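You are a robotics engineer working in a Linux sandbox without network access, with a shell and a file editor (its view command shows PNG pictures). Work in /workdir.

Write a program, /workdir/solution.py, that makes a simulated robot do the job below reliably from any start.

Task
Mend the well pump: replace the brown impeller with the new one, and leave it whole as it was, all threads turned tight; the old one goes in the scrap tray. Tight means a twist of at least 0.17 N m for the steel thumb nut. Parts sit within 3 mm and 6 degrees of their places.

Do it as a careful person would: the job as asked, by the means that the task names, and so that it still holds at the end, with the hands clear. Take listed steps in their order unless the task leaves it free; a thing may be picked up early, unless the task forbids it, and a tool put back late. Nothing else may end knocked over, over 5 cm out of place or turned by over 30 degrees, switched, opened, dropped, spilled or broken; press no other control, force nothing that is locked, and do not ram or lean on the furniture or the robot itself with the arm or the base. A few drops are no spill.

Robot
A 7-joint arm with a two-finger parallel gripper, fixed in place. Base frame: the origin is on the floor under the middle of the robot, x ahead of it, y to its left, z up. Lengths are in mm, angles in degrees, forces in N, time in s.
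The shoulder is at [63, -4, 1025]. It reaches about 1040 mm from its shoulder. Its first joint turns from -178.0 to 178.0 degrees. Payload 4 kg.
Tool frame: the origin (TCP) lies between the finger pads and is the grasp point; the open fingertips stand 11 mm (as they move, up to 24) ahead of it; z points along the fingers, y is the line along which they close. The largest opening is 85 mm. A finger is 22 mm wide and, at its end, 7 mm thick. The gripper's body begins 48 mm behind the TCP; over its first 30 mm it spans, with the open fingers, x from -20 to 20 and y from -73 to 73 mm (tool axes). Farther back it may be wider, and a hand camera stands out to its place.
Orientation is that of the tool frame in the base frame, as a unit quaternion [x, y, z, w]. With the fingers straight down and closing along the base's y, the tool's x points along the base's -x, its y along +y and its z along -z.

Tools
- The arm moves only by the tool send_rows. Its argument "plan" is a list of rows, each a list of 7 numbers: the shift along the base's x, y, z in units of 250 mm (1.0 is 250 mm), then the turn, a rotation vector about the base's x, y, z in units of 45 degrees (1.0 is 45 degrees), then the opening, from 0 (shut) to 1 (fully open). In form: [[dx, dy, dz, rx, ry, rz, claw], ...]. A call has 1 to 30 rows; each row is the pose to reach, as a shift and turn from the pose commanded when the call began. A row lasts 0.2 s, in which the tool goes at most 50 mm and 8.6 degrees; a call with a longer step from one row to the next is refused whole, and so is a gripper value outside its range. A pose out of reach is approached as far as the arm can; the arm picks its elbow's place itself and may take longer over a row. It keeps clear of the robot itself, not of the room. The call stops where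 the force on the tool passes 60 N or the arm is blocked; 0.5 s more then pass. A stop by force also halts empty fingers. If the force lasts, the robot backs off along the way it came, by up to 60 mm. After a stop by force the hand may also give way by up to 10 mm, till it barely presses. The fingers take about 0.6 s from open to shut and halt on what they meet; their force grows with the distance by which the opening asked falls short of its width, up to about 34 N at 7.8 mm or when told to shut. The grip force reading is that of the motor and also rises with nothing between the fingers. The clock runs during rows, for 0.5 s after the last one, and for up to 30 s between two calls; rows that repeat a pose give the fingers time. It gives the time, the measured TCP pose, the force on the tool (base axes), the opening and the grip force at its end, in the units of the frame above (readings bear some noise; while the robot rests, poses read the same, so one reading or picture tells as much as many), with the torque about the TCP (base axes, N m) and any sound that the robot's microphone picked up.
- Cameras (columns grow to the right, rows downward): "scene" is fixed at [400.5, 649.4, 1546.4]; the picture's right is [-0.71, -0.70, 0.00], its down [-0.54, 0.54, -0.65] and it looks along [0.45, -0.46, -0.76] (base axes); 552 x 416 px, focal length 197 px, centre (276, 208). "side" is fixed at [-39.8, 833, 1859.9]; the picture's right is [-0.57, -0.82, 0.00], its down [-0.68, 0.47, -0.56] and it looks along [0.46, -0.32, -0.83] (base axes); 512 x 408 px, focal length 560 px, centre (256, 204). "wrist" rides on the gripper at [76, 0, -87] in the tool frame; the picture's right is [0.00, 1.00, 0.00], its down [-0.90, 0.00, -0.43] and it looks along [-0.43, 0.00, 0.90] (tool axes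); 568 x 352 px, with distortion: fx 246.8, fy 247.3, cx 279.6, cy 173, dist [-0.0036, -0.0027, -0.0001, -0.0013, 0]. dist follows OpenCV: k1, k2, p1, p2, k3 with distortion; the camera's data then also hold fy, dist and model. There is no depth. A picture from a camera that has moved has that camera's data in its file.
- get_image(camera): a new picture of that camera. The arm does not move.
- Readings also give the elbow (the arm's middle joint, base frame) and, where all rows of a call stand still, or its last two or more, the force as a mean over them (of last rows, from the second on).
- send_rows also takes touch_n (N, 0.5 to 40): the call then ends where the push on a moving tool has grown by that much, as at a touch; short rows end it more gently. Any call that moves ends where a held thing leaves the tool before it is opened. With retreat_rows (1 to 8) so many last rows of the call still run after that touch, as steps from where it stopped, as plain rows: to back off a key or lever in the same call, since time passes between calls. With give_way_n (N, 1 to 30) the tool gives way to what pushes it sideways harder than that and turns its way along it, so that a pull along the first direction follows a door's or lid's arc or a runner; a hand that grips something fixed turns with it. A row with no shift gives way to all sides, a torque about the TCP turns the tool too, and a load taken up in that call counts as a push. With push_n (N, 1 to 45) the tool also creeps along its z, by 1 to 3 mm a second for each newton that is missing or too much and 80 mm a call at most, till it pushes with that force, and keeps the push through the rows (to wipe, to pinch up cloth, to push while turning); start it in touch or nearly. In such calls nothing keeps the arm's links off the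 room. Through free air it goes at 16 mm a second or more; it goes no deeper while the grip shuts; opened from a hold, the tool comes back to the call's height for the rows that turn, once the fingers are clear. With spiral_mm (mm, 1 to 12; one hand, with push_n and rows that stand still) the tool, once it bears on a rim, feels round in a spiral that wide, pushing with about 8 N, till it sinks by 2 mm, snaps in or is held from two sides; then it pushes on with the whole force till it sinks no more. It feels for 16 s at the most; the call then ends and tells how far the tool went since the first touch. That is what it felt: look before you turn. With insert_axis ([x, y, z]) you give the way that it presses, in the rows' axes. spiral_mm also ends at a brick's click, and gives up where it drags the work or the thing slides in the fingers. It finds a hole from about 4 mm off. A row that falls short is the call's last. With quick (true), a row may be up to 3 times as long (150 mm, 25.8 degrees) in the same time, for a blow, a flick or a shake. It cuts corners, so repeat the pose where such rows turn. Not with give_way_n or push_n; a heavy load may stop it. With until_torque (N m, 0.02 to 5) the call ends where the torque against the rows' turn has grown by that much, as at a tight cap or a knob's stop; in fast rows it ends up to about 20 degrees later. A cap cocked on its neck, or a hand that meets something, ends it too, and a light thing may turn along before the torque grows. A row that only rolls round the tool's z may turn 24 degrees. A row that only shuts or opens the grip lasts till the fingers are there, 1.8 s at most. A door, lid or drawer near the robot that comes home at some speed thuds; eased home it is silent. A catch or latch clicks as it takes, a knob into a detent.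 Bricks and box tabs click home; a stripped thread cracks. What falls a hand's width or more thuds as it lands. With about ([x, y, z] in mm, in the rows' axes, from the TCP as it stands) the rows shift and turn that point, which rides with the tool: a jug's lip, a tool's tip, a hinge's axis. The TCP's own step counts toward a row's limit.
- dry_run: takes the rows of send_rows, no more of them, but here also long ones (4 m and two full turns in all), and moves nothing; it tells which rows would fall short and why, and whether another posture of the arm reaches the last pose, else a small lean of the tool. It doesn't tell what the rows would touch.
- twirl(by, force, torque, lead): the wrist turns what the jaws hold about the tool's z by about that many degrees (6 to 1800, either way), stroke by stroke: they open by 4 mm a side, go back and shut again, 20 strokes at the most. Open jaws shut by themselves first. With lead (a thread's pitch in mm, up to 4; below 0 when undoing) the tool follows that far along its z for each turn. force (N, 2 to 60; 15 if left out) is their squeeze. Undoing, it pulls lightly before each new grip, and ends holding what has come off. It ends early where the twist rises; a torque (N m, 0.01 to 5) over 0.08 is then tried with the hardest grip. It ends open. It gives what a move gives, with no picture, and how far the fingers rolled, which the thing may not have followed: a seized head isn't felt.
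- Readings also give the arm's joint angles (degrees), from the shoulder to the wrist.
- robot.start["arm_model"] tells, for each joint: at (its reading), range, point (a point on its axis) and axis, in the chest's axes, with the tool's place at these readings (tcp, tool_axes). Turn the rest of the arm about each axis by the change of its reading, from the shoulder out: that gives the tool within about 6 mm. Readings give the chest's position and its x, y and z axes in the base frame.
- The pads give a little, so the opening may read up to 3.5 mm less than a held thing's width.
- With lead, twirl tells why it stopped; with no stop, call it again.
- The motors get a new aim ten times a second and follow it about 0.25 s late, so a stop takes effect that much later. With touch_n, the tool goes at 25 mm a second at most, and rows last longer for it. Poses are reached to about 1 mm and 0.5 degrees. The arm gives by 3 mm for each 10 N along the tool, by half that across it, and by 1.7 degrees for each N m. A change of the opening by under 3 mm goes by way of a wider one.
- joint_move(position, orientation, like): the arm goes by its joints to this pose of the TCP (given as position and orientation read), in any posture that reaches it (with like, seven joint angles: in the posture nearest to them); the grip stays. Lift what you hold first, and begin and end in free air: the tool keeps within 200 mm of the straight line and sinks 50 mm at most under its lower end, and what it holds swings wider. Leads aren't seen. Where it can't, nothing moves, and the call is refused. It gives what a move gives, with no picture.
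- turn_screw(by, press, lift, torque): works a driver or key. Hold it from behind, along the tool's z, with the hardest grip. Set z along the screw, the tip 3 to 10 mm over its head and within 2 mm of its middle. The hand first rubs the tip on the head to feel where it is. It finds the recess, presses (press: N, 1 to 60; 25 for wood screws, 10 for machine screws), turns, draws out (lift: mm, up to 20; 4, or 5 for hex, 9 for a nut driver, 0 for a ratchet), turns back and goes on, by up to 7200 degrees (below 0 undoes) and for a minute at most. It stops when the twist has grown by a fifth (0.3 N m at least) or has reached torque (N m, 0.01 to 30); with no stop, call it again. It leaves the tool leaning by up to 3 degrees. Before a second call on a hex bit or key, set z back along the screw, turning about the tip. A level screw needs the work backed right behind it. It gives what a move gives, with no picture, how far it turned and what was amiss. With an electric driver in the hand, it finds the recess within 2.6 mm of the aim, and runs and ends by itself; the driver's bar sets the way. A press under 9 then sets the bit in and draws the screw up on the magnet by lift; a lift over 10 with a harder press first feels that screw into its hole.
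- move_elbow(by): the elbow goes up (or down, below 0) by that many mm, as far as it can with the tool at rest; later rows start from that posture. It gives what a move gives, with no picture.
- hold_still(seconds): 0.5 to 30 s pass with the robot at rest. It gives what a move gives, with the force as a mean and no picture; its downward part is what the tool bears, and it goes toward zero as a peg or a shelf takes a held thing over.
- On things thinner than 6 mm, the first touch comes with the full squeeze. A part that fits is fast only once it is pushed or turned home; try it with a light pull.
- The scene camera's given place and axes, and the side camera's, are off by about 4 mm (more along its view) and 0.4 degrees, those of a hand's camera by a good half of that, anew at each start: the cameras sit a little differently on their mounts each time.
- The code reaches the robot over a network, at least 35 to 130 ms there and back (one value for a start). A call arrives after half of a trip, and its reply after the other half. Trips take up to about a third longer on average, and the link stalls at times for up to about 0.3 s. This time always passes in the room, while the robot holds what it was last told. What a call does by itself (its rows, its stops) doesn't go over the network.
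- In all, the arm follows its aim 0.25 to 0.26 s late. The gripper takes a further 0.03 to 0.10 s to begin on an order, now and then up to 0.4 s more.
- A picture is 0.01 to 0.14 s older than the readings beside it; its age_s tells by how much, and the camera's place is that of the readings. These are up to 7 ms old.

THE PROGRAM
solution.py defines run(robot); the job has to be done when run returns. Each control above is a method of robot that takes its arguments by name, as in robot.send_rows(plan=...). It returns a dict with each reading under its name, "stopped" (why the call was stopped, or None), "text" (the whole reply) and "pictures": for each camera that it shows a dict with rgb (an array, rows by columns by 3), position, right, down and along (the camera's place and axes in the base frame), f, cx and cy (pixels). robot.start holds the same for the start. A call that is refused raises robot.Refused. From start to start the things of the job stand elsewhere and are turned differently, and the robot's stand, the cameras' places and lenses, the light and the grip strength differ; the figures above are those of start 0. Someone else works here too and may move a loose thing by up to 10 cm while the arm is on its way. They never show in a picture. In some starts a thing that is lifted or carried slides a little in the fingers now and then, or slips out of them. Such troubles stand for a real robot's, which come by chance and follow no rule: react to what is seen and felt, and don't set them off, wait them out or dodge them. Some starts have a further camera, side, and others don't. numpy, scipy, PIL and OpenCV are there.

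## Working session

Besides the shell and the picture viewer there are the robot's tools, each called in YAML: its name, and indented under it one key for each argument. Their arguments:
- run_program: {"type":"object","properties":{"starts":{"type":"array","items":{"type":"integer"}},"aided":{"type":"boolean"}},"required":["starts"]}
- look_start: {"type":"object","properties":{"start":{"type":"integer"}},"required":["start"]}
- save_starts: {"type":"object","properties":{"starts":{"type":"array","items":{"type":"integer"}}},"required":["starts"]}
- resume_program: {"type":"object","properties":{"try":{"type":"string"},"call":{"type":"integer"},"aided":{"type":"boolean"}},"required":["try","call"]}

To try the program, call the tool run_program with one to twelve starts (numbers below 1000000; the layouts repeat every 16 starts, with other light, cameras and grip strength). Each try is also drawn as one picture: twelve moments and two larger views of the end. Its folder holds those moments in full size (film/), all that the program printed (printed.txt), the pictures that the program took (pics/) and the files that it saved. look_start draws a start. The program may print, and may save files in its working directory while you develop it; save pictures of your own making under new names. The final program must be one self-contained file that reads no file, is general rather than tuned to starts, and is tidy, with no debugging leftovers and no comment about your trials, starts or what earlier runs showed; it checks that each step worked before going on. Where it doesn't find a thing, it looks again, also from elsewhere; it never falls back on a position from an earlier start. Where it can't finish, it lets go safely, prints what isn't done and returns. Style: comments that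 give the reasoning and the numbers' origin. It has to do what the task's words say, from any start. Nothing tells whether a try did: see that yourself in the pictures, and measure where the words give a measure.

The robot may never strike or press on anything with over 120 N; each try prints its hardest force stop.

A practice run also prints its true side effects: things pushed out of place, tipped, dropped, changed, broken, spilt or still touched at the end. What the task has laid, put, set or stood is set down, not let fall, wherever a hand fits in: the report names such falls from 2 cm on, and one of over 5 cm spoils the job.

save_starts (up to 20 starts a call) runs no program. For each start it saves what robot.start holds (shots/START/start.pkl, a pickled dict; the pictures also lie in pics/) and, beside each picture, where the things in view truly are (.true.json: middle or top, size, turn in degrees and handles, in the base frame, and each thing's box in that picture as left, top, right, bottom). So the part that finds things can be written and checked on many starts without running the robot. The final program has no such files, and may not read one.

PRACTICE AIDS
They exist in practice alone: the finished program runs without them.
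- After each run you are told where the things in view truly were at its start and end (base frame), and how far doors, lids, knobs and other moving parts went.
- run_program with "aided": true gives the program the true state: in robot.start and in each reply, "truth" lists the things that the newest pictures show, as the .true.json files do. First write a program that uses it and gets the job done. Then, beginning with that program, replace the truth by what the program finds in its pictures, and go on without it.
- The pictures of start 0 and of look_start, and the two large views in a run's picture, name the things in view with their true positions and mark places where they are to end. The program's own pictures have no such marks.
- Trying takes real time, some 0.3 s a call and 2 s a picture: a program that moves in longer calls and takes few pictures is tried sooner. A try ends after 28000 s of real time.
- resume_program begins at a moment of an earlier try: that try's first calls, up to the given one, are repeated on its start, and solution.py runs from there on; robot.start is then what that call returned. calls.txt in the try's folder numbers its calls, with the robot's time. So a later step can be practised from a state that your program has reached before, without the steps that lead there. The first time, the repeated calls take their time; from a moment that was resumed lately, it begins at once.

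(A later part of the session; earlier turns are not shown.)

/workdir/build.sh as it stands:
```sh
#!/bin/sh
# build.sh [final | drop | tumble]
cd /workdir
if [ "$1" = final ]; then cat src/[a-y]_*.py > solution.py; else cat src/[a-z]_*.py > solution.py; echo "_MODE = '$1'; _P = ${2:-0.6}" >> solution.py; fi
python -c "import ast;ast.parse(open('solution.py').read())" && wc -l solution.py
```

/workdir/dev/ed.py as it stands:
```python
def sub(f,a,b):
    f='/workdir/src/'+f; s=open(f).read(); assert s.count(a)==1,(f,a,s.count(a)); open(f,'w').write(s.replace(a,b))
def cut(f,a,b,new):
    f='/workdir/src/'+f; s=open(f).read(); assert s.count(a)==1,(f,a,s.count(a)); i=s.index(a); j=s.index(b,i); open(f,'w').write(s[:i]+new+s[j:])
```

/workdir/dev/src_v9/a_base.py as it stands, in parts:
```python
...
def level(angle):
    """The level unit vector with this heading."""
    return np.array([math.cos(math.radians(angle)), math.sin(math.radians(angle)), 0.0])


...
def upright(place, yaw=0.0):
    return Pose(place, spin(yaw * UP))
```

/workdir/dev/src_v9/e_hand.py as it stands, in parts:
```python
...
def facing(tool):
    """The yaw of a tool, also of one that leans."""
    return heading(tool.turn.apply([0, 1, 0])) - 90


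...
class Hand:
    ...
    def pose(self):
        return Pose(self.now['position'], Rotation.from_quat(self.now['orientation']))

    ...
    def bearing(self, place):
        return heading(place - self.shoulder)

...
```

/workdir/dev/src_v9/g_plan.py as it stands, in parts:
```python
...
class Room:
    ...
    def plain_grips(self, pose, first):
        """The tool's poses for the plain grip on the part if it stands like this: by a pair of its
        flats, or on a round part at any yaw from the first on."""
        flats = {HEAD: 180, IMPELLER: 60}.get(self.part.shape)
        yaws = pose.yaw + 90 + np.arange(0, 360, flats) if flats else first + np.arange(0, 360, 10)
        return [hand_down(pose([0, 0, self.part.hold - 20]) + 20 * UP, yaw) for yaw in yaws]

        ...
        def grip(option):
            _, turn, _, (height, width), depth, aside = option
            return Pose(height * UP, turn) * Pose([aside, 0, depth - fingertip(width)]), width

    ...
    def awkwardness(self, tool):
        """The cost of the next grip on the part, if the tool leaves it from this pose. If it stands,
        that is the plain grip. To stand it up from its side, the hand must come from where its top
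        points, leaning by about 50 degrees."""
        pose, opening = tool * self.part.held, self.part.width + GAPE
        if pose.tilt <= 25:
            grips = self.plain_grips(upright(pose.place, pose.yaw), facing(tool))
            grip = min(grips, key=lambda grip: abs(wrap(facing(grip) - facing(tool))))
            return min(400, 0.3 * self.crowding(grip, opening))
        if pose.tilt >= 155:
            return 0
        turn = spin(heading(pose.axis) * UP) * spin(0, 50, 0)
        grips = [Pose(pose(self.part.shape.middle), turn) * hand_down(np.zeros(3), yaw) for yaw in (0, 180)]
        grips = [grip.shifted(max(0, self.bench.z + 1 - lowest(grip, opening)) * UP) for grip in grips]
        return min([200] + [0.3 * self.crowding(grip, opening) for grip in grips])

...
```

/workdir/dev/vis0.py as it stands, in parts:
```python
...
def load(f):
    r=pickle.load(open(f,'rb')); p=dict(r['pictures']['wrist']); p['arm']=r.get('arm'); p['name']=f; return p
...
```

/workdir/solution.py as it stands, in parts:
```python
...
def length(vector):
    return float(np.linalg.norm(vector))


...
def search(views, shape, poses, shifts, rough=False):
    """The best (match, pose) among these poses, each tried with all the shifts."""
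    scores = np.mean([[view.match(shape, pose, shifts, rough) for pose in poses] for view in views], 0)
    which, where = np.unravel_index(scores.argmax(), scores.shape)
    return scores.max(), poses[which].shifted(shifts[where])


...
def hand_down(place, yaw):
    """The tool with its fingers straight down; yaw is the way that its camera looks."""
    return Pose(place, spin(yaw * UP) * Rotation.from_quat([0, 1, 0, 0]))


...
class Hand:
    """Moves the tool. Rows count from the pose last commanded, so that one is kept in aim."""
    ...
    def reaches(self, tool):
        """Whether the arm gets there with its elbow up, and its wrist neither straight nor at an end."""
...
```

run_program:
  starts: [13000,13001,13002,13003,13004,13005,13006,13007,13008,13009,13010,13011]

```text
start 13000: the program ran to its end; ended at 938 s after 503 calls; force stops 0; side effects: none; picture: runs/052_start13000/film.png
truly, at the start (base frame, mm): impeller middle [399.0, 433.0, 729.0], turned 165.0 degrees; steel sleeve middle [477.0, 463.0, 803.0], turned -45.0 degrees; brass pump head middle [477.0, 463.0, 859.0], turned -45.0 degrees; steel thumb nut middle [441.0, 500.0, 860.0], turned -45.0 degrees; steel thumb nut middle [514.0, 426.0, 860.0], turned -45.0 degrees; scrap tray top [319.0, 555.0, 724.0], turned 56.0 degrees
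truly, at the end (base frame, mm): impeller middle [477.0, 463.0, 822.0], turned 75.0 degrees; steel sleeve middle [477.0, 463.0, 803.0], turned -45.0 degrees; brass pump head middle [478.0, 463.0, 859.0], turned -45.0 degrees; steel thumb nut middle [441.0, 500.0, 860.0], turned -3.0 degrees; steel thumb nut middle [514.0, 426.0, 860.0], turned -32.0 degrees; brown impeller middle [315.0, 557.0, 733.0], turned -10.0 degrees; scrap tray top [319.0, 555.0, 724.0], turned 56.0 degrees; scrap tray middle [319.0, 555.0, 734.0], turned 56.0 degrees; pump leaflet middle [714.0, 670.0, 853.0], turned -57.0 degrees
The nuts bear a twist of 0.35 and 0.39 N m.
The pump is mended.

start 13001: the program ran to its end; ended at 1019 s after 549 calls; force stops 0; side effects: none; picture: runs/052_start13001/film.png
truly, at the start (base frame, mm): impeller middle [365.0, 473.0, 729.0], turned -96.0 degrees; steel sleeve middle [477.0, 534.0, 803.0], turned -45.0 degrees; brass pump head middle [477.0, 534.0, 859.0], turned -45.0 degrees; steel thumb nut middle [441.0, 571.0, 860.0], turned -45.0 degrees; steel thumb nut middle [514.0, 497.0, 860.0], turned -45.0 degrees; scrap tray top [273.0, 642.0, 724.0], turned -173.0 degrees
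truly, at the end (base frame, mm): impeller middle [477.0, 534.0, 822.0], turned -104.0 degrees; steel sleeve middle [477.0, 534.0, 803.0], turned -45.0 degrees; brass pump head middle [477.0, 534.0, 859.0], turned -45.0 degrees; steel thumb nut middle [441.0, 571.0, 860.0], turned 110.0 degrees; steel thumb nut middle [514.0, 497.0, 860.0], turned -53.0 degrees; brown impeller middle [269.0, 642.0, 733.0], turned -33.0 degrees; scrap tray top [273.0, 642.0, 724.0], turned -173.0 degrees; scrap tray middle [273.0, 642.0, 734.0], turned -173.0 degrees
The nuts bear a twist of 0.38 and 0.33 N m.
The pump is mended.

start 13002: the program ran to its end; ended at 1197 s after 646 calls; force stops 0; side effects: none; picture: runs/052_start13002/film.png
truly, at the start (base frame, mm): impeller middle [342.0, 435.0, 729.0], turned 63.0 degrees; steel sleeve middle [442.0, 498.0, 803.0], turned -45.0 degrees; brass pump head middle [442.0, 498.0, 859.0], turned -45.0 degrees; steel thumb nut middle [405.0, 535.0, 860.0], turned -45.0 degrees; steel thumb nut middle [479.0, 462.0, 860.0], turned -45.0 degrees; scrap tray top [214.0, 678.0, 724.0], turned -59.0 degrees
truly, at the end (base frame, mm): impeller middle [442.0, 498.0, 822.0], turned 75.0 degrees; steel sleeve middle [442.0, 499.0, 803.0], turned -45.0 degrees; brass pump head middle [442.0, 499.0, 859.0], turned -45.0 degrees; steel thumb nut middle [405.0, 535.0, 860.0], turned 137.0 degrees; steel thumb nut middle [479.0, 462.0, 860.0], turned 118.0 degrees; brown impeller middle [215.0, 678.0, 733.0], turned -88.0 degrees; scrap tray top [214.0, 678.0, 724.0], turned -59.0 degrees; scrap tray middle [214.0, 678.0, 734.0], turned -59.0 degrees; pump leaflet middle [552.0, 769.0, 853.0], turned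 -54.0 degrees
The nut is neither in the fingers nor in its place; looking for it.
The nuts bear a twist of 0.33 and 0.37 N m.
The pump is mended.

start 13003: the program ran to its end; ended at 1070 s after 598 calls; force stops 0; side effects: none; picture: runs/052_start13003/film.png
truly, at the start (base frame, mm): impeller middle [214.0, 637.0, 729.0], turned -17.0 degrees; steel sleeve middle [477.0, 534.0, 803.0], turned -45.0 degrees; brass pump head middle [477.0, 534.0, 859.0], turned -45.0 degrees; steel thumb nut middle [441.0, 571.0, 860.0], turned -45.0 degrees; steel thumb nut middle [514.0, 497.0, 860.0], turned -45.0 degrees; scrap tray top [341.0, 693.0, 724.0], turned -33.0 degrees
truly, at the end (base frame, mm): impeller middle [478.0, 534.0, 822.0], turned 135.0 degrees; steel sleeve middle [478.0, 534.0, 803.0], turned -45.0 degrees; brass pump head middle [478.0, 533.0, 859.0], turned -45.0 degrees; steel thumb nut middle [441.0, 571.0, 860.0], turned -174.0 degrees; steel thumb nut middle [514.0, 497.0, 860.0], turned 97.0 degrees; brown impeller middle [342.0, 694.0, 733.0], turned -67.0 degrees; scrap tray top [341.0, 694.0, 724.0], turned -33.0 degrees; scrap tray middle [341.0, 694.0, 734.0], turned -33.0 degrees; pump leaflet middle [599.0, 774.0, 853.0], turned -26.0 degrees
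The nuts bear a twist of 0.34 and 0.40 N m.
The pump is mended.

start 13004: the program ran to its end; ended at 982 s after 537 calls; force stops 0; side effects: none; picture: runs/052_start13004/film.png
truly, at the start (base frame, mm): impeller middle [689.0, -9.0, 729.0], turned 98.0 degrees; steel sleeve middle [615.0, -60.0, 803.0], turned -90.0 degrees; brass pump head middle [615.0, -60.0, 859.0], turned -90.0 degrees; steel thumb nut middle [615.0, -8.0, 860.0], turned -90.0 degrees; steel thumb nut middle [615.0, -112.0, 860.0], turned -90.0 degrees; scrap tray top [529.0, 160.0, 724.0], turned -38.0 degrees; scrap tray middle [529.0, 160.0, 734.0], turned -38.0 degrees
truly, at the end (base frame, mm): impeller middle [615.0, -60.0, 822.0], turned 30.0 degrees; steel sleeve middle [616.0, -60.0, 803.0], turned -91.0 degrees; brass pump head middle [616.0, -60.0, 859.0], turned -90.0 degrees; steel thumb nut middle [615.0, -8.0, 860.0], turned -136.0 degrees; steel thumb nut middle [615.0, -112.0, 860.0], turned 93.0 degrees; brown impeller middle [530.0, 159.0, 733.0], turned 4.0 degrees; scrap tray top [529.0, 160.0, 724.0], turned -38.0 degrees; scrap tray middle [529.0, 160.0, 734.0], turned -38.0 degrees
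The nuts bear a twist of 0.39 and 0.33 N m.
The pump is mended.

start 13005: the program ran to its end; ended at 1088 s after 589 calls; force stops 0; side effects: none; picture: runs/052_start13005/film.png
truly, at the start (base frame, mm): impeller middle [448.0, 540.0, 729.0], turned 75.0 degrees; steel sleeve middle [510.0, 465.0, 803.0], turned 0.0 degrees; brass pump head middle [510.0, 465.0, 859.0], turned 0.0 degrees; steel thumb nut middle [458.0, 465.0, 860.0], turned 0.0 degrees; steel thumb nut middle [562.0, 465.0, 860.0], turned 0.0 degrees; scrap tray top [281.0, 427.0, 724.0], turned 33.0 degrees
truly, at the end (base frame, mm): impeller middle [510.0, 465.0, 822.0], turned 0.0 degrees; steel sleeve middle [510.0, 465.0, 803.0], turned -4.0 degrees; brass pump head middle [511.0, 465.0, 859.0], turned 0.0 degrees; steel thumb nut middle [458.0, 465.0, 860.0], turned 61.0 degrees; steel thumb nut middle [562.0, 465.0, 860.0], turned 127.0 degrees; brown impeller middle [279.0, 426.0, 733.0], turned 78.0 degrees; scrap tray top [281.0, 427.0, 724.0], turned 33.0 degrees; scrap tray middle [281.0, 427.0, 734.0], turned 33.0 degrees; pump leaflet middle [418.0, 765.0, 853.0], turned 14.0 degrees
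The head is neither in the fingers nor in its place; looking for it.
The nuts bear a twist of 0.41 and 0.39 N m.
The pump is mended.

start 13006: the program ran to its end; ended at 964 s after 518 calls; force stops 0; side effects: none; picture: runs/052_start13006/film.png
truly, at the start (base frame, mm): impeller middle [378.0, 398.0, 729.0], turned 162.0 degrees; steel sleeve middle [442.0, 428.0, 803.0], turned -45.0 degrees; brass pump head middle [442.0, 428.0, 859.0], turned -45.0 degrees; steel thumb nut middle [405.0, 464.0, 860.0], turned -45.0 degrees; steel thumb nut middle [479.0, 391.0, 860.0], turned -45.0 degrees; scrap tray top [261.0, 593.0, 724.0], turned -15.0 degrees
truly, at the end (base frame, mm): impeller middle [442.0, 427.0, 822.0], turned 75.0 degrees; steel sleeve middle [442.0, 428.0, 803.0], turned -44.0 degrees; brass pump head middle [442.0, 427.0, 859.0], turned -45.0 degrees; steel thumb nut middle [405.0, 464.0, 860.0], turned -117.0 degrees; steel thumb nut middle [479.0, 391.0, 860.0], turned 140.0 degrees; brown impeller middle [261.0, 592.0, 733.0], turned -64.0 degrees; scrap tray top [261.0, 593.0, 724.0], turned -15.0 degrees; scrap tray middle [261.0, 593.0, 734.0], turned -15.0 degrees
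The nuts bear a twist of 0.36 and 0.37 N m.
The pump is mended.

start 13007: the program ran to its end; ended at 1052 s after 626 calls; force stops 0; side effects: none; picture: runs/052_start13007/film.png
truly, at the start (base frame, mm): impeller middle [667.0, 315.0, 729.0], turned -18.0 degrees; steel sleeve middle [548.0, 180.0, 803.0], turned -45.0 degrees; brass pump head middle [548.0, 180.0, 859.0], turned -45.0 degrees; steel thumb nut middle [511.0, 217.0, 860.0], turned -45.0 degrees; steel thumb nut middle [585.0, 143.0, 860.0], turned -45.0 degrees; scrap tray top [403.0, 179.0, 724.0], turned -145.0 degrees; scrap tray middle [403.0, 179.0, 734.0], turned -145.0 degrees
truly, at the end (base frame, mm): impeller middle [548.0, 180.0, 822.0], turned 76.0 degrees; steel sleeve middle [548.0, 180.0, 803.0], turned -45.0 degrees; brass pump head middle [548.0, 181.0, 859.0], turned -45.0 degrees; steel thumb nut middle [511.0, 217.0, 860.0], turned -160.0 degrees; steel thumb nut middle [585.0, 143.0, 860.0], turned 109.0 degrees; brown impeller middle [414.0, 188.0, 733.0], turned -77.0 degrees; scrap tray top [403.0, 179.0, 724.0], turned -145.0 degrees; scrap tray middle [403.0, 179.0, 734.0], turned -145.0 degrees
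The nuts bear a twist of 0.34 and 0.35 N m.
The pump is mended.

start 13008: the program ran to its end; ended at 970 s after 535 calls; force stops 0; side effects: none; picture: runs/052_start13008/film.png
truly, at the start (base frame, mm): impeller middle [438.0, 350.0, 729.0], turned -15.0 degrees; steel sleeve middle [548.0, 463.0, 803.0], turned -45.0 degrees; brass pump head middle [548.0, 463.0, 859.0], turned -45.0 degrees; steel thumb nut middle [511.0, 500.0, 860.0], turned -45.0 degrees; steel thumb nut middle [585.0, 426.0, 860.0], turned -45.0 degrees; scrap tray top [426.0, 569.0, 724.0], turned -19.0 degrees
truly, at the end (base frame, mm): impeller middle [548.0, 463.0, 822.0], turned -43.0 degrees; steel sleeve middle [549.0, 463.0, 803.0], turned -45.0 degrees; brass pump head middle [549.0, 464.0, 859.0], turned -45.0 degrees; steel thumb nut middle [511.0, 500.0, 860.0], turned 167.0 degrees; steel thumb nut middle [585.0, 426.0, 860.0], turned -53.0 degrees; brown impeller middle [426.0, 568.0, 733.0], turned 12.0 degrees; scrap tray top [426.0, 569.0, 724.0], turned -19.0 degrees; scrap tray middle [426.0, 569.0, 734.0], turned -19.0 degrees; pump leaflet middle [809.0, 608.0, 853.0], turned -60.0 degrees
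The nuts bear a twist of 0.37 and 0.36 N m.
The pump is mended.

start 13009: the program ran to its end; ended at 1159 s after 634 calls; force stops 0; side effects: none; picture: runs/052_start13009/film.png
truly, at the start (base frame, mm): impeller middle [471.0, 368.0, 729.0], turned 75.0 degrees; steel sleeve middle [513.0, 498.0, 803.0], turned -45.0 degrees; brass pump head middle [513.0, 498.0, 859.0], turned -45.0 degrees; steel thumb nut middle [476.0, 535.0, 860.0], turned -45.0 degrees; steel thumb nut middle [550.0, 462.0, 860.0], turned -45.0 degrees; scrap tray top [297.0, 550.0, 724.0], turned 112.0 degrees
truly, at the end (base frame, mm): steel sleeve middle [513.0, 499.0, 803.0], turned -90.0 degrees; brass pump head middle [513.0, 498.0, 859.0], turned -45.0 degrees; steel thumb nut middle [476.0, 535.0, 860.0], turned 178.0 degrees; steel thumb nut middle [550.0, 462.0, 860.0], turned 19.0 degrees; brown impeller middle [301.0, 549.0, 733.0], turned 21.0 degrees; scrap tray top [297.0, 550.0, 724.0], turned 112.0 degrees; scrap tray middle [297.0, 550.0, 734.0], turned 112.0 degrees; pump leaflet middle [598.0, 655.0, 853.0], turned -40.0 degrees
The nut is neither in the fingers nor in its place; looking for it.
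The nuts bear a twist of 0.38 and 0.33 N m.
The pump is mended.

start 13010: the program ran to its end; ended at 1100 s after 599 calls; force stops 0; side effects: none; picture: runs/052_start13010/film.png
truly, at the start (base frame, mm): impeller middle [306.0, 384.0, 729.0], turned -161.0 degrees; steel sleeve middle [407.0, 392.0, 803.0], turned -45.0 degrees; brass pump head middle [407.0, 392.0, 859.0], turned -45.0 degrees; steel thumb nut middle [370.0, 429.0, 860.0], turned -45.0 degrees; steel thumb nut middle [443.0, 356.0, 860.0], turned -45.0 degrees; scrap tray top [256.0, 563.0, 724.0], turned 114.0 degrees
truly, at the end (base frame, mm): impeller middle [407.0, 393.0, 822.0], turned 135.0 degrees; steel sleeve middle [407.0, 393.0, 803.0], turned -41.0 degrees; brass pump head middle [407.0, 393.0, 859.0], turned -45.0 degrees; steel thumb nut middle [370.0, 429.0, 860.0], turned -162.0 degrees; steel thumb nut middle [443.0, 356.0, 860.0], turned -69.0 degrees; brown impeller middle [255.0, 564.0, 733.0], turned 26.0 degrees; scrap tray top [256.0, 563.0, 724.0], turned 114.0 degrees; scrap tray middle [256.0, 563.0, 734.0], turned 114.0 degrees; pump leaflet middle [601.0, 607.0, 853.0], turned -49.0 degrees
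The nuts bear a twist of 0.37 and 0.38 N m.
The pump is mended.

start 13011: the program ran to its end; ended at 990 s after 517 calls; force stops 0; side effects: none; picture: runs/052_start13011/film.png
truly, at the start (base frame, mm): impeller middle [464.0, 454.0, 729.0], turned -151.0 degrees; steel sleeve middle [371.0, 428.0, 803.0], turned -45.0 degrees; brass pump head middle [371.0, 428.0, 859.0], turned -45.0 degrees; steel thumb nut middle [335.0, 464.0, 860.0], turned -45.0 degrees; steel thumb nut middle [408.0, 391.0, 860.0], turned -45.0 degrees; scrap tray top [227.0, 559.0, 724.0], turned 55.0 degrees; scrap tray middle [227.0, 559.0, 734.0], turned 55.0 degrees
truly, at the end (base frame, mm): impeller middle [371.0, 427.0, 822.0], turned -45.0 degrees; steel sleeve middle [371.0, 427.0, 803.0], turned -44.0 degrees; brass pump head middle [372.0, 428.0, 859.0], turned -45.0 degrees; steel thumb nut middle [335.0, 464.0, 860.0], turned 27.0 degrees; steel thumb nut middle [408.0, 391.0, 860.0], turned -52.0 degrees; brown impeller middle [227.0, 559.0, 733.0], turned -31.0 degrees; scrap tray top [227.0, 559.0, 724.0], turned 55.0 degrees; scrap tray middle [227.0, 559.0, 734.0], turned 55.0 degrees; pump leaflet middle [461.0, 711.0, 853.0], turned -57.0 degrees
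The nuts bear a twist of 0.34 and 0.38 N m.
The pump is mended.
```

View /workdir/runs/052_start13009/film.png

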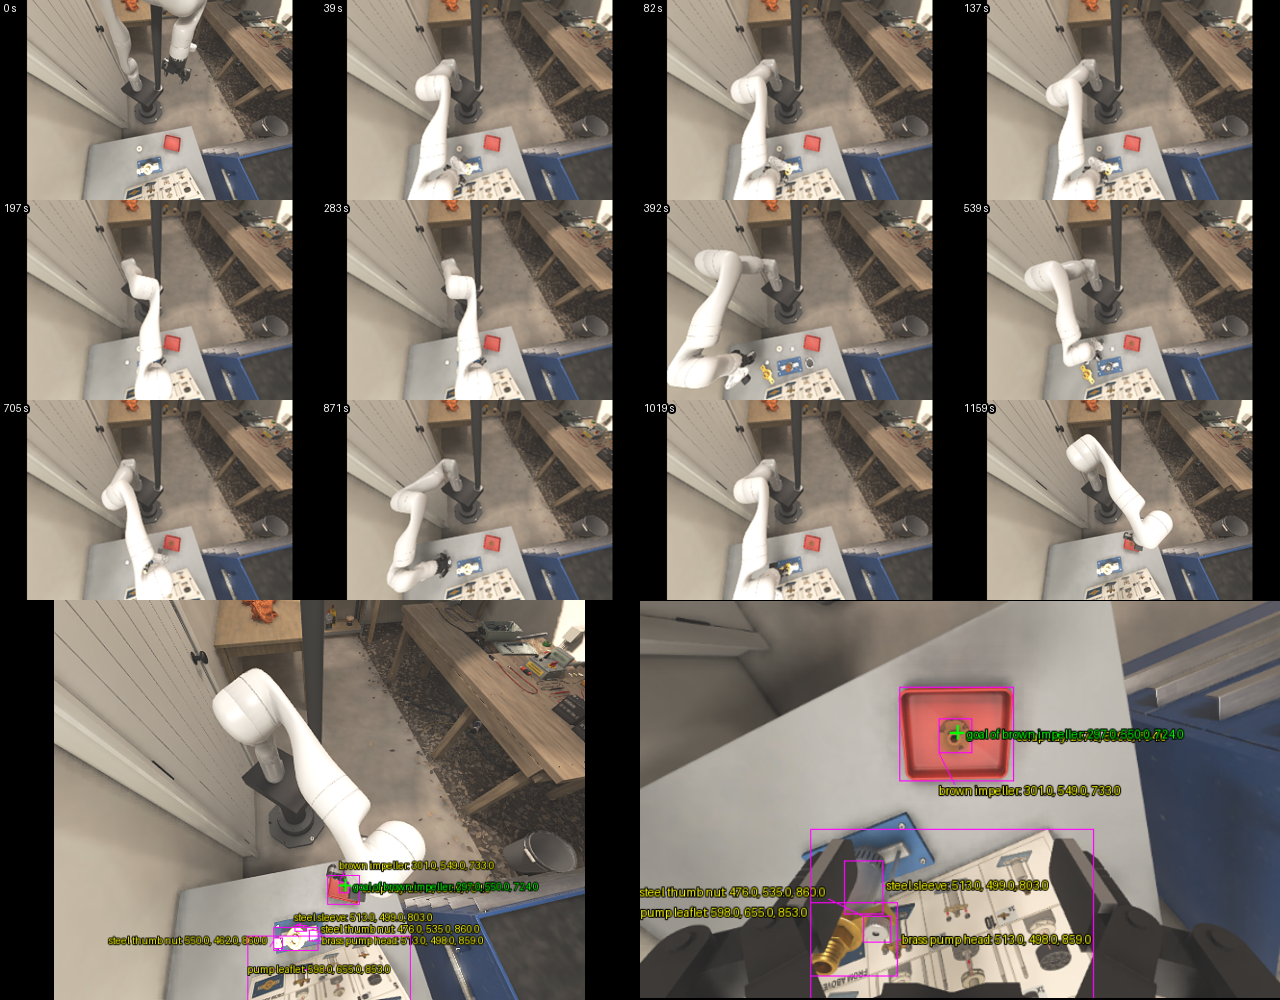

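```bash
cd /workdir && ls runs/052_start13009 && ls runs/052_start13009/pics | grep png | tr '\n' ' '; head -5 runs/052_start13009/calls.txt | cut -c1-250; grep -n "get_image" runs/052_start13009/calls.txt | cut -c1-80 | tr '\n' ';'; cat dev/ends.py
```

```text
calls.txt
film
film.png
pics
printed.txt
solution.py
000_scene.png 000_side.png 000_wrist.png 004_wrist.png 008_wrist.png 013_wrist.png 016_wrist.png 018_wrist.png 021_wrist.png 028_wrist.png 032_wrist.png 091_wrist.png 102_wrist.png 153_wrist.png 162_wrist.png 171_wrist.png 181_wrist.png 189_wrist.png 199_wrist.png 207_wrist.png 218_wrist.png 227_wrist.png 233_wrist.png 236_wrist.png 240_wrist.png 246_wrist.png 251_wrist.png 254_wrist.png 264_wrist.png 272_wrist.png 276_wrist.png 281_wrist.png 290_wrist.png 298_wrist.png 302_wrist.png 305_wrist.png 313_wrist.png 322_wrist.png 325_wrist.png 334_wrist.png 344_wrist.png 347_wrist.png 350_wrist.png 359_wrist.png 368_wrist.png 371_wrist.png 374_wrist.png 383_wrist.png 444_wrist.png 447_wrist.png 457_wrist.png 459_wrist.png 462_wrist.png 464_wrist.png 468_wrist.png 471_wrist.png 474_wrist.png 477_wrist.png 485_wrist.png 494_wrist.png 507_wrist.png 510_wrist.png 520_wrist.png 690_wrist.png 1 7.7 s send_rows
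2 10.0 s send_rows
3 10.1 s get_image
4 14.8 s send_rows
5 17.4 s send_rows
3:3 10.1 s get_image;6:6 17.5 s get_image;10:10 23.9 s get_image;12:12 27.0 s get_image;14:14 30.2 s get_image;16:16 33.4 s get_image;22:22 42.8 s get_image;25:25 53.4 s get_image;68:68 170.1 s get_image;77:77 190.2 s get_image;120:120 309.1 s get_image;128:128 325.5 s get_image;136:136 335.8 s get_image;145:145 351.6 s get_image;153:153 364.5 s get_image;162:162 378.9 s get_image;170:170 390.6 s get_image;180:180 405.9 s get_image;188:188 417.0 s get_image;194:194 428.3 s get_image;197:197 433.1 s get_image;200:200 437.1 s get_image;206:206 443.8 s get_image;211:211 450.4 s get_image;214:214 454.5 s get_image;223:223 467.2 s get_image;231:231 477.7 s get_image;235:235 482.4 s get_image;239:239 487.1 s get_image;248:248 500.9 s get_image;256:256 510.6 s get_image;259:259 513.8 s get_image;262:262 518.1 s get_image;270:270 531.4 s get_image;278:278 543.3 s get_image;281:281 546.7 s get_image;290:290 560.2 s get_image;299:299 574.0 s get_image;302:302 579.3 s get_image;305:305 582.6 s get_image;314:314 595.4 s get_image;322:322 605.7 s get_image;325:325 612.0 s get_image;328:328 616.0 s get_image;337:337 628.4 s get_image;394:394 755.7 s get_image;397:397 759.9 s get_image;407:407 775.7 s get_image;409:409 780.1 s get_image;411:411 784.3 s get_image;413:413 792.6 s get_image;417:417 801.2 s get_image;420:420 808.0 s get_image;423:423 814.9 s get_image;426:426 819.6 s get_image;433:433 838.6 s get_image;442:442 853.5 s get_image;454:454 878.7 s get_image;457:457 882.3 s get_image;467:467 900.6 s get_image;632:632 1157.0 s get_image;import sys,glob
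from PIL import Image, ImageDraw
ds=sorted(glob.glob(f'/workdir/runs/{sys.argv[1]}_start*'))
W,H=400,300
out=Image.new('RGB',(4*W,((len(ds)+3)//4)*H))
for k,d in enumerate(ds):
    im=Image.open(sorted(glob.glob(d+'/pics/*wrist*.png'),key=lambda f:int(f.split('/')[-1].split('_')[0]))[-1]).convert('RGB'); im=im.resize((W,int(im.height*W/im.width)))
    out.paste(im,(k%4*W,k//4*H+20)); ImageDraw.Draw(out).text((k%4*W+4,k//4*H+4),d.split('/')[-1],fill='yellow')
out.save('/tmp/m.png')
```

```bash
cd /workdir && python - <<'EOF'
from PIL import Image, ImageDraw
ns=[264,272,276,298,305,313,325,334,344]
out=Image.new('RGB',(3*480,3*298))
for k,n in enumerate(ns):
    im=Image.open(f'runs/052_start13009/pics/{n:03d}_wrist.png').convert('RGB').resize((480,298))
    ImageDraw.Draw(im).text((4,4),str(n),fill='yellow'); out.paste(im,(k%3*480,k//3*298))
out.save('/tmp/m.png')
EOF
```

```text
(no output)
```

View /tmp/m.png

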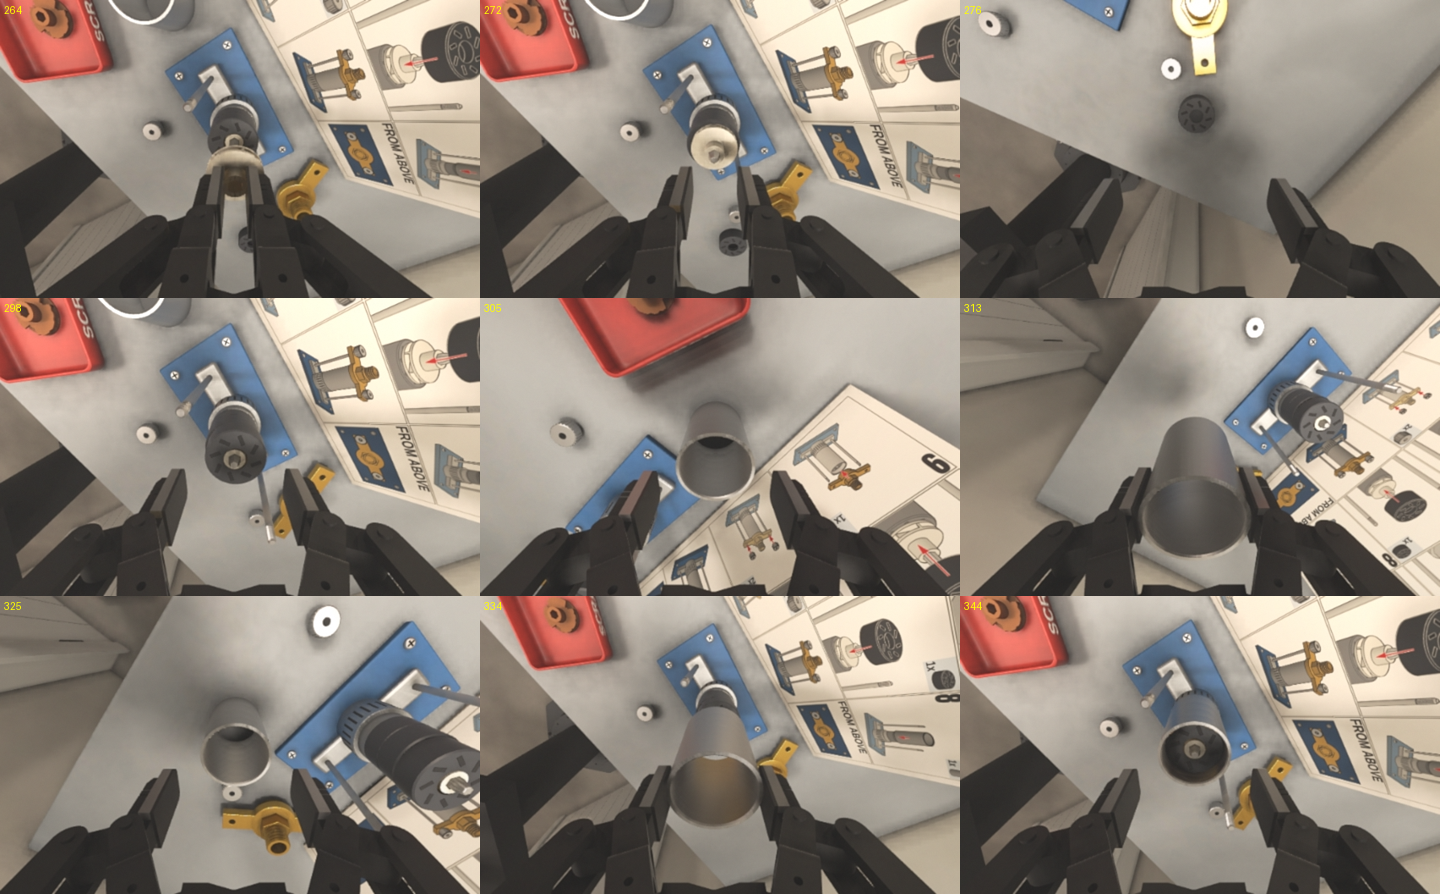

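```bash
cd /workdir && grep -E "parking \(sleeve" runs/050_start12001/log.txt | head -2; python - <<'EOF'
import json, numpy as np, pickle, glob
exec(open('solution.py').read())
d=json.load(open('runs/052_start13009/pics/305_wrist.json')) if glob.glob('runs/052_start13009/pics/305_wrist.json') else None
print(d and {k:d[k] for k in d if k in('position','along','right','down')})
s=pickle.load(open('shots/1/start.pkl','rb'))
class R: start=s
h=Hand(R); print(h.shoulder)
for y in (590,593.7,595,597):
    t=hand_down([415.6,y,720+81+45+80],0); print(y, length(t([0,0,-310])-h.shoulder), h.reaches(t))
EOF
grep -h "parking (" runs/04[4-9]_*/log.txt runs/05[01]_*/log.txt | python -c "
import sys,re,numpy as np,collections
c=collections.defaultdict(list)
for l in sys.stdin:
    m=re.search(r'parking \((.*?)\) -> P\(\[(.*?)\] yaw \S+ tilt (\S+)\)',l)
    if m and float(m[3])>178:
        p=np.array(m[2].split(),float); c[m[1]].append(np.linalg.norm(p+[0,0,435]-[63,0,1025]))
for k,v in c.items(): v=np.array(v); print(k,len(v),(v>715).sum(),(v>722).sum())
"
```

```text
  == parking (sleeve) -> P([416.34 594.08 801.61] yaw 134.0 tilt 180.0)  
  == parking (sleeve) -> P([416.34 594.08 801.61] yaw 134.0 tilt 180.0)  
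{'position': [340.8, 596.0, 917.0], 'right': [0.0159, 0.9999, 0.0007], 'down': [0.9024, -0.0146, 0.4306], 'along': [0.4306, -0.0063, -0.9025]}
[6.0100e+01 1.0000e-01 1.0248e+03]
590 720.3941282381471 True
593.7 723.4270177426331 True
595 724.4940993548532 True
597 726.1372459804 False
nut 97 0 0
head 38 4 0
sleeve 38 5 2
diffuser 34 0 0
```

```bash
cd /workdir && python - <<'EOF'
exec(open('dev/ed.py').read())
sub('g_plan.py', """        that is the plain grip. To stand it up from its side, the hand must come from where its top
        points, leaning by about 50 degrees.\"\"\"""", """        that is the plain grip, with 10 mm of reach to spare. To stand it up from its side, the hand
        must come from where its top points, leaning by about 50 degrees.\"\"\"""")
sub('g_plan.py', """            grips = self.plain_grips(upright(pose.place, pose.yaw), facing(tool))
""", """            farther = upright(pose.place + 10 * level(self.hand.bearing(pose.place)), pose.yaw)
            grips = self.plain_grips(farther, facing(tool))
""")
EOF
./build.sh near 0.25
```

```text
2186 solution.py
```

run_program:
  starts: [14001,14002,14005,14007,14009,14011,14013,14015]
  aided: true

```text
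start 14001: the program ran to its end; ended at 1165 s after 641 calls; force stops 0; side effects: none; picture: runs/053_start14001/film.png
truly, at the start (base frame, mm): impeller middle [471.0, 368.0, 729.0], turned 75.0 degrees; steel sleeve middle [513.0, 498.0, 803.0], turned -45.0 degrees; brass pump head middle [513.0, 498.0, 859.0], turned -45.0 degrees; steel thumb nut middle [476.0, 535.0, 860.0], turned -45.0 degrees; steel thumb nut middle [550.0, 462.0, 860.0], turned -45.0 degrees; scrap tray top [297.0, 550.0, 724.0], turned 112.0 degrees
truly, at the end (base frame, mm): impeller middle [513.0, 499.0, 822.0], turned -166.0 degrees; steel sleeve middle [513.0, 498.0, 803.0], turned -44.0 degrees; brass pump head middle [513.0, 498.0, 859.0], turned -45.0 degrees; steel thumb nut middle [476.0, 535.0, 860.0], turned -109.0 degrees; steel thumb nut middle [550.0, 462.0, 860.0], turned -71.0 degrees; brown impeller middle [298.0, 550.0, 733.0], turned 22.0 degrees; scrap tray top [297.0, 550.0, 724.0], turned 112.0 degrees; scrap tray middle [297.0, 550.0, 734.0], turned 112.0 degrees; pump leaflet middle [598.0, 655.0, 853.0], turned -40.0 degrees
The nut is neither in the fingers nor in its place; looking for it.
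The nuts bear a twist of 0.43 and 0.39 N m.
The pump is mended.

start 14002: the program ran to its end; ended at 1119 s after 612 calls; force stops 0; side effects: none; picture: runs/053_start14002/film.png
truly, at the start (base frame, mm): impeller middle [306.0, 384.0, 729.0], turned -161.0 degrees; steel sleeve middle [407.0, 392.0, 803.0], turned -45.0 degrees; brass pump head middle [407.0, 392.0, 859.0], turned -45.0 degrees; steel thumb nut middle [370.0, 429.0, 860.0], turned -45.0 degrees; steel thumb nut middle [443.0, 356.0, 860.0], turned -45.0 degrees; scrap tray top [256.0, 563.0, 724.0], turned 114.0 degrees
truly, at the end (base frame, mm): impeller middle [406.0, 392.0, 822.0], turned 135.0 degrees; steel sleeve middle [406.0, 392.0, 803.0], turned -45.0 degrees; brass pump head middle [406.0, 392.0, 859.0], turned -45.0 degrees; steel thumb nut middle [370.0, 429.0, 860.0], turned -26.0 degrees; steel thumb nut middle [443.0, 356.0, 860.0], turned -130.0 degrees; brown impeller middle [254.0, 563.0, 733.0], turned 175.0 degrees; scrap tray top [256.0, 563.0, 724.0], turned 114.0 degrees; scrap tray middle [256.0, 563.0, 734.0], turned 114.0 degrees; pump leaflet middle [601.0, 607.0, 853.0], turned -49.0 degrees
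The impeller is neither in the fingers nor in its place; looking for it.
The new impeller is neither in the fingers nor in its place; looking for it.
The diffuser is neither in the fingers nor in its place; looking for it.
The nuts bear a twist of 0.36 and 0.34 N m.
The pump is mended.

start 14005: the program ran to its end; ended at 1528 s after 685 calls; force stops 0; side effects: none; picture: runs/053_start14005/film.png
truly, at the start (base frame, mm): impeller middle [373.0, 468.0, 729.0], turned 169.0 degrees; steel sleeve middle [477.0, 534.0, 803.0], turned -45.0 degrees; brass pump head middle [477.0, 534.0, 859.0], turned -45.0 degrees; steel thumb nut middle [441.0, 571.0, 860.0], turned -45.0 degrees; steel thumb nut middle [514.0, 497.0, 860.0], turned -45.0 degrees; scrap tray top [334.0, 678.0, 724.0], turned 38.0 degrees
truly, at the end (base frame, mm): black diffuser middle [476.0, 534.0, 785.0], turned -45.0 degrees; black diffuser middle [479.0, 534.0, 803.0], turned -44.0 degrees; impeller middle [373.0, 468.0, 729.0], turned 169.0 degrees; black diffuser middle [-70.0, 206.0, 55.0], turned -114.0 degrees; steel sleeve middle [586.0, 329.0, 759.0], turned -69.0 degrees; brass pump head middle [598.0, 438.0, 747.0], turned -66.0 degrees; steel thumb nut middle [453.0, 414.0, 727.0], turned 167.0 degrees; steel thumb nut middle [549.0, 390.0, 727.0], turned 168.0 degrees; brown impeller middle [478.0, 534.0, 822.0], turned -45.0 degrees; scrap tray top [334.0, 678.0, 724.0], turned 38.0 degrees; pump leaflet middle [659.0, 749.0, 853.0], turned -64.0 degrees
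The diffuser is neither in the fingers nor in its place; looking for it.
The diffuser is neither in the fingers nor in its place; looking for it.
The diffuser is neither in the fingers nor in its place; looking for it.
Stopped: the hand has no room to get at the diffuser.
Not done: scrap the brown impeller, fit the new impeller, close the pump, tighten the nuts, check the scrap tray.

start 14007: the program ran to its end; ended at 1218 s after 711 calls; force stops 0; side effects: none; picture: runs/053_start14007/film.png
truly, at the start (base frame, mm): impeller middle [630.0, -322.0, 729.0], turned -147.0 degrees; steel sleeve middle [463.0, -406.0, 803.0], turned -135.0 degrees; brass pump head middle [463.0, -406.0, 859.0], turned -135.0 degrees; steel thumb nut middle [500.0, -370.0, 860.0], turned -135.0 degrees; steel thumb nut middle [427.0, -443.0, 860.0], turned -135.0 degrees; scrap tray top [564.0, -149.0, 724.0], turned -110.0 degrees; scrap tray middle [564.0, -149.0, 734.0], turned -110.0 degrees
truly, at the end (base frame, mm): impeller middle [463.0, -406.0, 822.0], turned 165.0 degrees; steel sleeve middle [463.0, -406.0, 803.0], turned -136.0 degrees; brass pump head middle [463.0, -406.0, 859.0], turned -135.0 degrees; steel thumb nut middle [500.0, -370.0, 860.0], turned 110.0 degrees; steel thumb nut middle [427.0, -443.0, 860.0], turned -96.0 degrees; brown impeller middle [562.0, -150.0, 733.0], turned -62.0 degrees; scrap tray top [564.0, -149.0, 724.0], turned -110.0 degrees; scrap tray middle [564.0, -149.0, 734.0], turned -110.0 degrees
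The nut is neither in the fingers nor in its place; looking for it.
The diffuser is neither in the fingers nor in its place; looking for it.
The head is neither in the fingers nor in its place; looking for it.
The nut is neither in the fingers nor in its place; looking for it.
The nuts bear a twist of 0.34 and 0.42 N m.
The pump is mended.

start 14009: the program ran to its end; ended at 1158 s after 632 calls; force stops 0; side effects: none; picture: runs/053_start14009/film.png
truly, at the start (base frame, mm): impeller middle [365.0, 474.0, 729.0], turned -96.0 degrees; steel sleeve middle [477.0, 534.0, 803.0], turned -45.0 degrees; brass pump head middle [477.0, 534.0, 859.0], turned -45.0 degrees; steel thumb nut middle [441.0, 571.0, 860.0], turned -45.0 degrees; steel thumb nut middle [514.0, 497.0, 860.0], turned -45.0 degrees; scrap tray top [273.0, 642.0, 724.0], turned -173.0 degrees
truly, at the end (base frame, mm): impeller middle [477.0, 534.0, 822.0], turned -105.0 degrees; steel sleeve middle [477.0, 535.0, 803.0], turned -46.0 degrees; brass pump head middle [477.0, 534.0, 859.0], turned -46.0 degrees; steel thumb nut middle [441.0, 571.0, 860.0], turned 179.0 degrees; steel thumb nut middle [514.0, 497.0, 860.0], turned -54.0 degrees; brown impeller middle [274.0, 643.0, 733.0], turned -33.0 degrees; scrap tray top [273.0, 642.0, 724.0], turned -173.0 degrees; scrap tray middle [273.0, 642.0, 734.0], turned -173.0 degrees
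The head is neither in the fingers nor in its place; looking for it.
The nut is neither in the fingers nor in its place; looking for it.
The nuts bear a twist of 0.36 and 0.37 N m.
The pump is mended.

start 14011: the program ran to its end; ended at 1071 s after 598 calls; force stops 0; side effects: none; picture: runs/053_start14011/film.png
truly, at the start (base frame, mm): impeller middle [214.0, 637.0, 729.0], turned -17.0 degrees; steel sleeve middle [477.0, 534.0, 803.0], turned -45.0 degrees; brass pump head middle [477.0, 534.0, 859.0], turned -45.0 degrees; steel thumb nut middle [441.0, 571.0, 860.0], turned -45.0 degrees; steel thumb nut middle [514.0, 497.0, 860.0], turned -45.0 degrees; scrap tray top [341.0, 693.0, 724.0], turned -33.0 degrees
truly, at the end (base frame, mm): impeller middle [477.0, 534.0, 822.0], turned 75.0 degrees; steel sleeve middle [478.0, 533.0, 803.0], turned -41.0 degrees; brass pump head middle [478.0, 534.0, 859.0], turned -46.0 degrees; steel thumb nut middle [441.0, 571.0, 860.0], turned -179.0 degrees; steel thumb nut middle [514.0, 497.0, 860.0], turned -59.0 degrees; brown impeller middle [343.0, 695.0, 733.0], turned -67.0 degrees; scrap tray top [342.0, 694.0, 724.0], turned -33.0 degrees; scrap tray middle [342.0, 694.0, 734.0], turned -33.0 degrees; pump leaflet middle [599.0, 774.0, 853.0], turned -26.0 degrees
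The diffuser is neither in the fingers nor in its place; looking for it.
The sleeve is neither in the fingers nor in its place; looking for it.
The head is neither in the fingers nor in its place; looking for it.
The nuts bear a twist of 0.33 and 0.42 N m.
The pump is mended.

start 14013: the program ran to its end; ended at 423 s after 183 calls; force stops 0; side effects: pump head on the floor; picture: runs/053_start14013/film.png
truly, at the start (base frame, mm): impeller middle [448.0, 540.0, 729.0], turned 75.0 degrees; steel sleeve middle [510.0, 465.0, 803.0], turned 0.0 degrees; brass pump head middle [510.0, 465.0, 859.0], turned 0.0 degrees; steel thumb nut middle [458.0, 465.0, 860.0], turned 0.0 degrees; steel thumb nut middle [562.0, 465.0, 860.0], turned 0.0 degrees; scrap tray top [281.0, 427.0, 724.0], turned 33.0 degrees; scrap tray middle [281.0, 427.0, 734.0], turned 33.0 degrees
truly, at the end (base frame, mm): impeller middle [448.0, 540.0, 729.0], turned 75.0 degrees; black diffuser middle [510.0, 465.0, 821.0], turned 0.0 degrees; steel sleeve middle [510.0, 465.0, 803.0], turned 0.0 degrees; brass pump head middle [444.0, 164.0, 27.0], turned -117.0 degrees; steel thumb nut middle [353.0, 549.0, 727.0], turned -92.0 degrees; steel thumb nut middle [378.0, 477.0, 727.0], turned -123.0 degrees; brown impeller middle [510.0, 465.0, 822.0], turned 0.0 degrees; scrap tray top [281.0, 427.0, 724.0], turned 33.0 degrees; scrap tray middle [281.0, 427.0, 734.0], turned 33.0 degrees
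The nut is neither in the fingers nor in its place; looking for it.
The head is neither in the fingers nor in its place; looking for it.
Stopped: the head is not to be seen.
Not done: scrap the brown impeller, fit the new impeller, close the pump, tighten the nuts, check the scrap tray.

start 14015: the program ran to its end; ended at 1763 s after 854 calls; force stops 0; side effects: none; picture: runs/053_start14015/film.png
truly, at the start (base frame, mm): impeller middle [667.0, 315.0, 729.0], turned -18.0 degrees; steel sleeve middle [548.0, 180.0, 803.0], turned -45.0 degrees; brass pump head middle [548.0, 180.0, 859.0], turned -45.0 degrees; steel thumb nut middle [511.0, 217.0, 860.0], turned -45.0 degrees; steel thumb nut middle [585.0, 143.0, 860.0], turned -45.0 degrees; scrap tray top [403.0, 179.0, 724.0], turned -145.0 degrees; scrap tray middle [403.0, 179.0, 734.0], turned -145.0 degrees
truly, at the end (base frame, mm): impeller middle [548.0, 180.0, 822.0], turned 76.0 degrees; steel sleeve middle [548.0, 180.0, 803.0], turned -156.0 degrees; brass pump head middle [549.0, 180.0, 859.0], turned -45.0 degrees; steel thumb nut middle [484.0, 368.0, 727.0], turned -98.0 degrees; steel thumb nut middle [652.0, 403.0, 732.0], turned -131.0 degrees; brown impeller middle [416.0, 184.0, 733.0], turned -49.0 degrees; scrap tray top [406.0, 171.0, 724.0], turned -150.0 degrees; scrap tray middle [406.0, 171.0, 734.0], turned -150.0 degrees; pump leaflet middle [737.0, 480.0, 853.0], turned -41.0 degrees
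The nut is neither in the fingers nor in its place; looking for it.
The head is neither in the fingers nor in its place; looking for it.
The sleeve is neither in the fingers nor in its place; looking for it.
The impeller is neither in the fingers nor in its place; looking for it.
The diffuser is neither in the fingers nor in its place; looking for it.
The nut is neither in the fingers nor in its place; looking for it.
Stopped: the nut is not to be seen.
Not done: close the pump, tighten the nuts, check the scrap tray.
```

```bash
cd /workdir && for s in 14005 14013; do echo "--- $s"; grep -B4 -A1 "INJECT \(diff\|head\)" runs/053_start$s/log.txt | cut -c1-200; grep "SEEK" runs/053_start$s/log.txt | cut -c1-160; done; echo --- 14015; grep -E "INJECT|SEEK" runs/053_start14015/log.txt | cut -c1-160; tail -75 runs/053_start14015/log.txt | grep -E "PIC|==|!!" | cut -c1-130
```

```text
--- 14005
#167 fetch>take>grip>fingers t378 [475.0, 535.0, 839.1] y-75.0 l0.3 F [0.0, -0.9, 1.7] Tz 0.03 op 46.0  
  == grip (diffuser) -> True  
  == parking (diffuser) -> P([332.13 546.15 747.11] yaw 138.5 tilt 179.9)  
#168 park>travel>rise>move t379 [475.4, 532.7, 910.8] y-75.0 l0.2 F [0.0, 0.1, -0.9] Tz 0.0 op 46.0  
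  == INJECT diffuser pump-rel [ 15.8  15.4 232. ]
#171 park>travel>fly>move t383 [454.6, 533.9, 952.2] y-70.2 l0.0 F [-0.1, -0.9, 0.2] Tz 0.02 op 0.2  injected
  == SEEK diffuser pump-rel [71.63 88.04  8.9 ] tilt 180 ('err', array([ 0.21,  0.27, -0.1 ]), 'true tilt', 180)
  == SEEK diffuser pump-rel [-125.75  110.61   22.7 ] tilt 90 ('err', array([ 1.11,  0.42, -0.9 ]), 'true tilt', 90)
  == SEEK diffuser pump-rel [118.84 104.86  22.7 ] tilt 90 ('err', array([ 0.55, -0.08,  0.1 ]), 'true tilt', 90)
  == SEEK diffuser pump-rel [ 84.67 101.64   8.9 ] tilt 180 ('err', array([ 0.04,  0.73, -0.1 ]), 'true tilt', 180)
  == SEEK diffuser pump-rel [-117.29  156.65   22.7 ] tilt 90 ('err', array([0.57, 0.11, 0.1 ]), 'true tilt', 90)
  == SEEK diffuser pump-rel [118.72 107.77  22.7 ] tilt 90 ('err', array([0.52, 0.07, 0.1 ]), 'true tilt', 90)
  == SEEK diffuser pump-rel [-226.65  209.49   20.31] tilt 81 ('err', array([-13.76, 308.68,  44.49]), 'true tilt', 0)
  == SEEK diffuser pump-rel [-195.49 -221.14   28.96] tilt 88 ('err', array([-292.2 ,  -18.74,   53.84]), 'true tilt', 0)
--- 14013
#154 fetch>take>grip>fingers t361 [510.0, 465.6, 877.0] y-89.8 l0.2 F [0.2, -0.3, 0.9] Tz 0.03 op 31.9  
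  == grip (head) -> True  
  == parking (head) -> P([401.48 369.12 766.01] yaw 92.2 tilt 179.8)  
#155 park>travel>rise>move t364 [509.2, 467.2, 929.1] y-89.8 l0.3 F [-0.6, 0.3, -4.8] Tz 0.0 op 31.9  
  == INJECT head pump-rel [-15.21 -13.2  251.4 ]
#158 park>travel>fly>move t367 [494.3, 451.8, 971.1] y-89.8 l0.2 F [-0.6, -0.5, -0.4] Tz 0.0 op 0.0  injected
  == SEEK nut pump-rel [-51.68   0.24 145.06] tilt 2 ('err', array([ 0.2 , -0.17,  1.24]), 'true tilt', 0)
--- 14015
  == INJECT nut pump-rel [ 42.85 -10.8  254.8 ]
  == SEEK nut pump-rel [ 37.16 -52.44  10.93] tilt 42 ('err', array([2.14, 0.67, 1.97]), 'true tilt', 147)
  == INJECT head pump-rel [  0.36  -1.1  250.2 ]
  == SEEK head pump-rel [  0.    0.  138.5] tilt 0 ('err', array([-0.08,  0.03,  0.4 ]), 'true tilt', 0)
  == INJECT sleeve pump-rel [ 20.65  -6.55 286.3 ]
  == SEEK sleeve pump-rel [  15.74 -170.13   26.6 ] tilt 90 ('err', array([-0.2 ,  0.57, -0.7 ]), 'true tilt', 90)
  == INJECT impeller pump-rel [  1.49   1.16 224.  ]
  == SEEK impeller pump-rel [  0.1   -0.15 101.14] tilt 1 ('err', array([-0.12, -0.14,  0.76]), 'true tilt', 0)
  == INJECT diffuser pump-rel [  0.43   1.09 229.9 ]
  == SEEK diffuser pump-rel [  0.    0.  100.9] tilt 0 ('err', array([-0.08,  1.03,  0.  ]), 'true tilt', 1)
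  == SEEK nut pump-rel [217.15 119.28  11.3 ] tilt 90 ('err', array([-0.16,  0.91,  0.6 ]), 'true tilt', 90)
  == SEEK nut pump-rel [  85.   -235.22   11.3 ] tilt 90 ('err', array([-0.23, -0.43,  0.6 ]), 'true tilt', 90)
  == SEEK nut pump-rel [  87.59 -231.63    7.5 ] tilt 0 ('err', array([ 2.14, -2.73,  4.4 ]), 'true tilt', 90)
#793 PIC 151_close_views_nut.pkl
#798 PIC 152_close_views_nut.pkl
  == lying (nut) -> (0.00, None)  
#803 PIC 153_close_views_nut.pkl
#809 PIC 154_close_views_nut.pkl
#814 PIC 155_close_views_nut.pkl
  == lying (nut) -> (0.00, None)  
#817 PIC 156_vantages_nut.pkl
#819 PIC 157_vantages_nut.pkl
#821 PIC 158_vantages_nut.pkl
#823 PIC 159_vantages_nut.pkl
#826 PIC 160_vantages_nut.pkl
#828 PIC 161_close_views_nut.pkl
#830 PIC 162_close_views_nut.pkl
#832 PIC 163_close_views_nut.pkl
  == lying (nut) -> (0.00, None)  
#836 PIC 164_close_views_nut.pkl
#842 PIC 165_close_views_nut.pkl
#845 PIC 166_close_views_nut.pkl
  == lying (nut) -> (0.00, None)  
#847 PIC 167_pump_views_nut.pkl
#850 PIC 168_pump_views_nut.pkl
#852 PIC 169_pump_views_nut.pkl
  == perched (nut) -> (0.00, None) [5s] 
  !! seek (nut) Failed('the nut is not to be seen')
```

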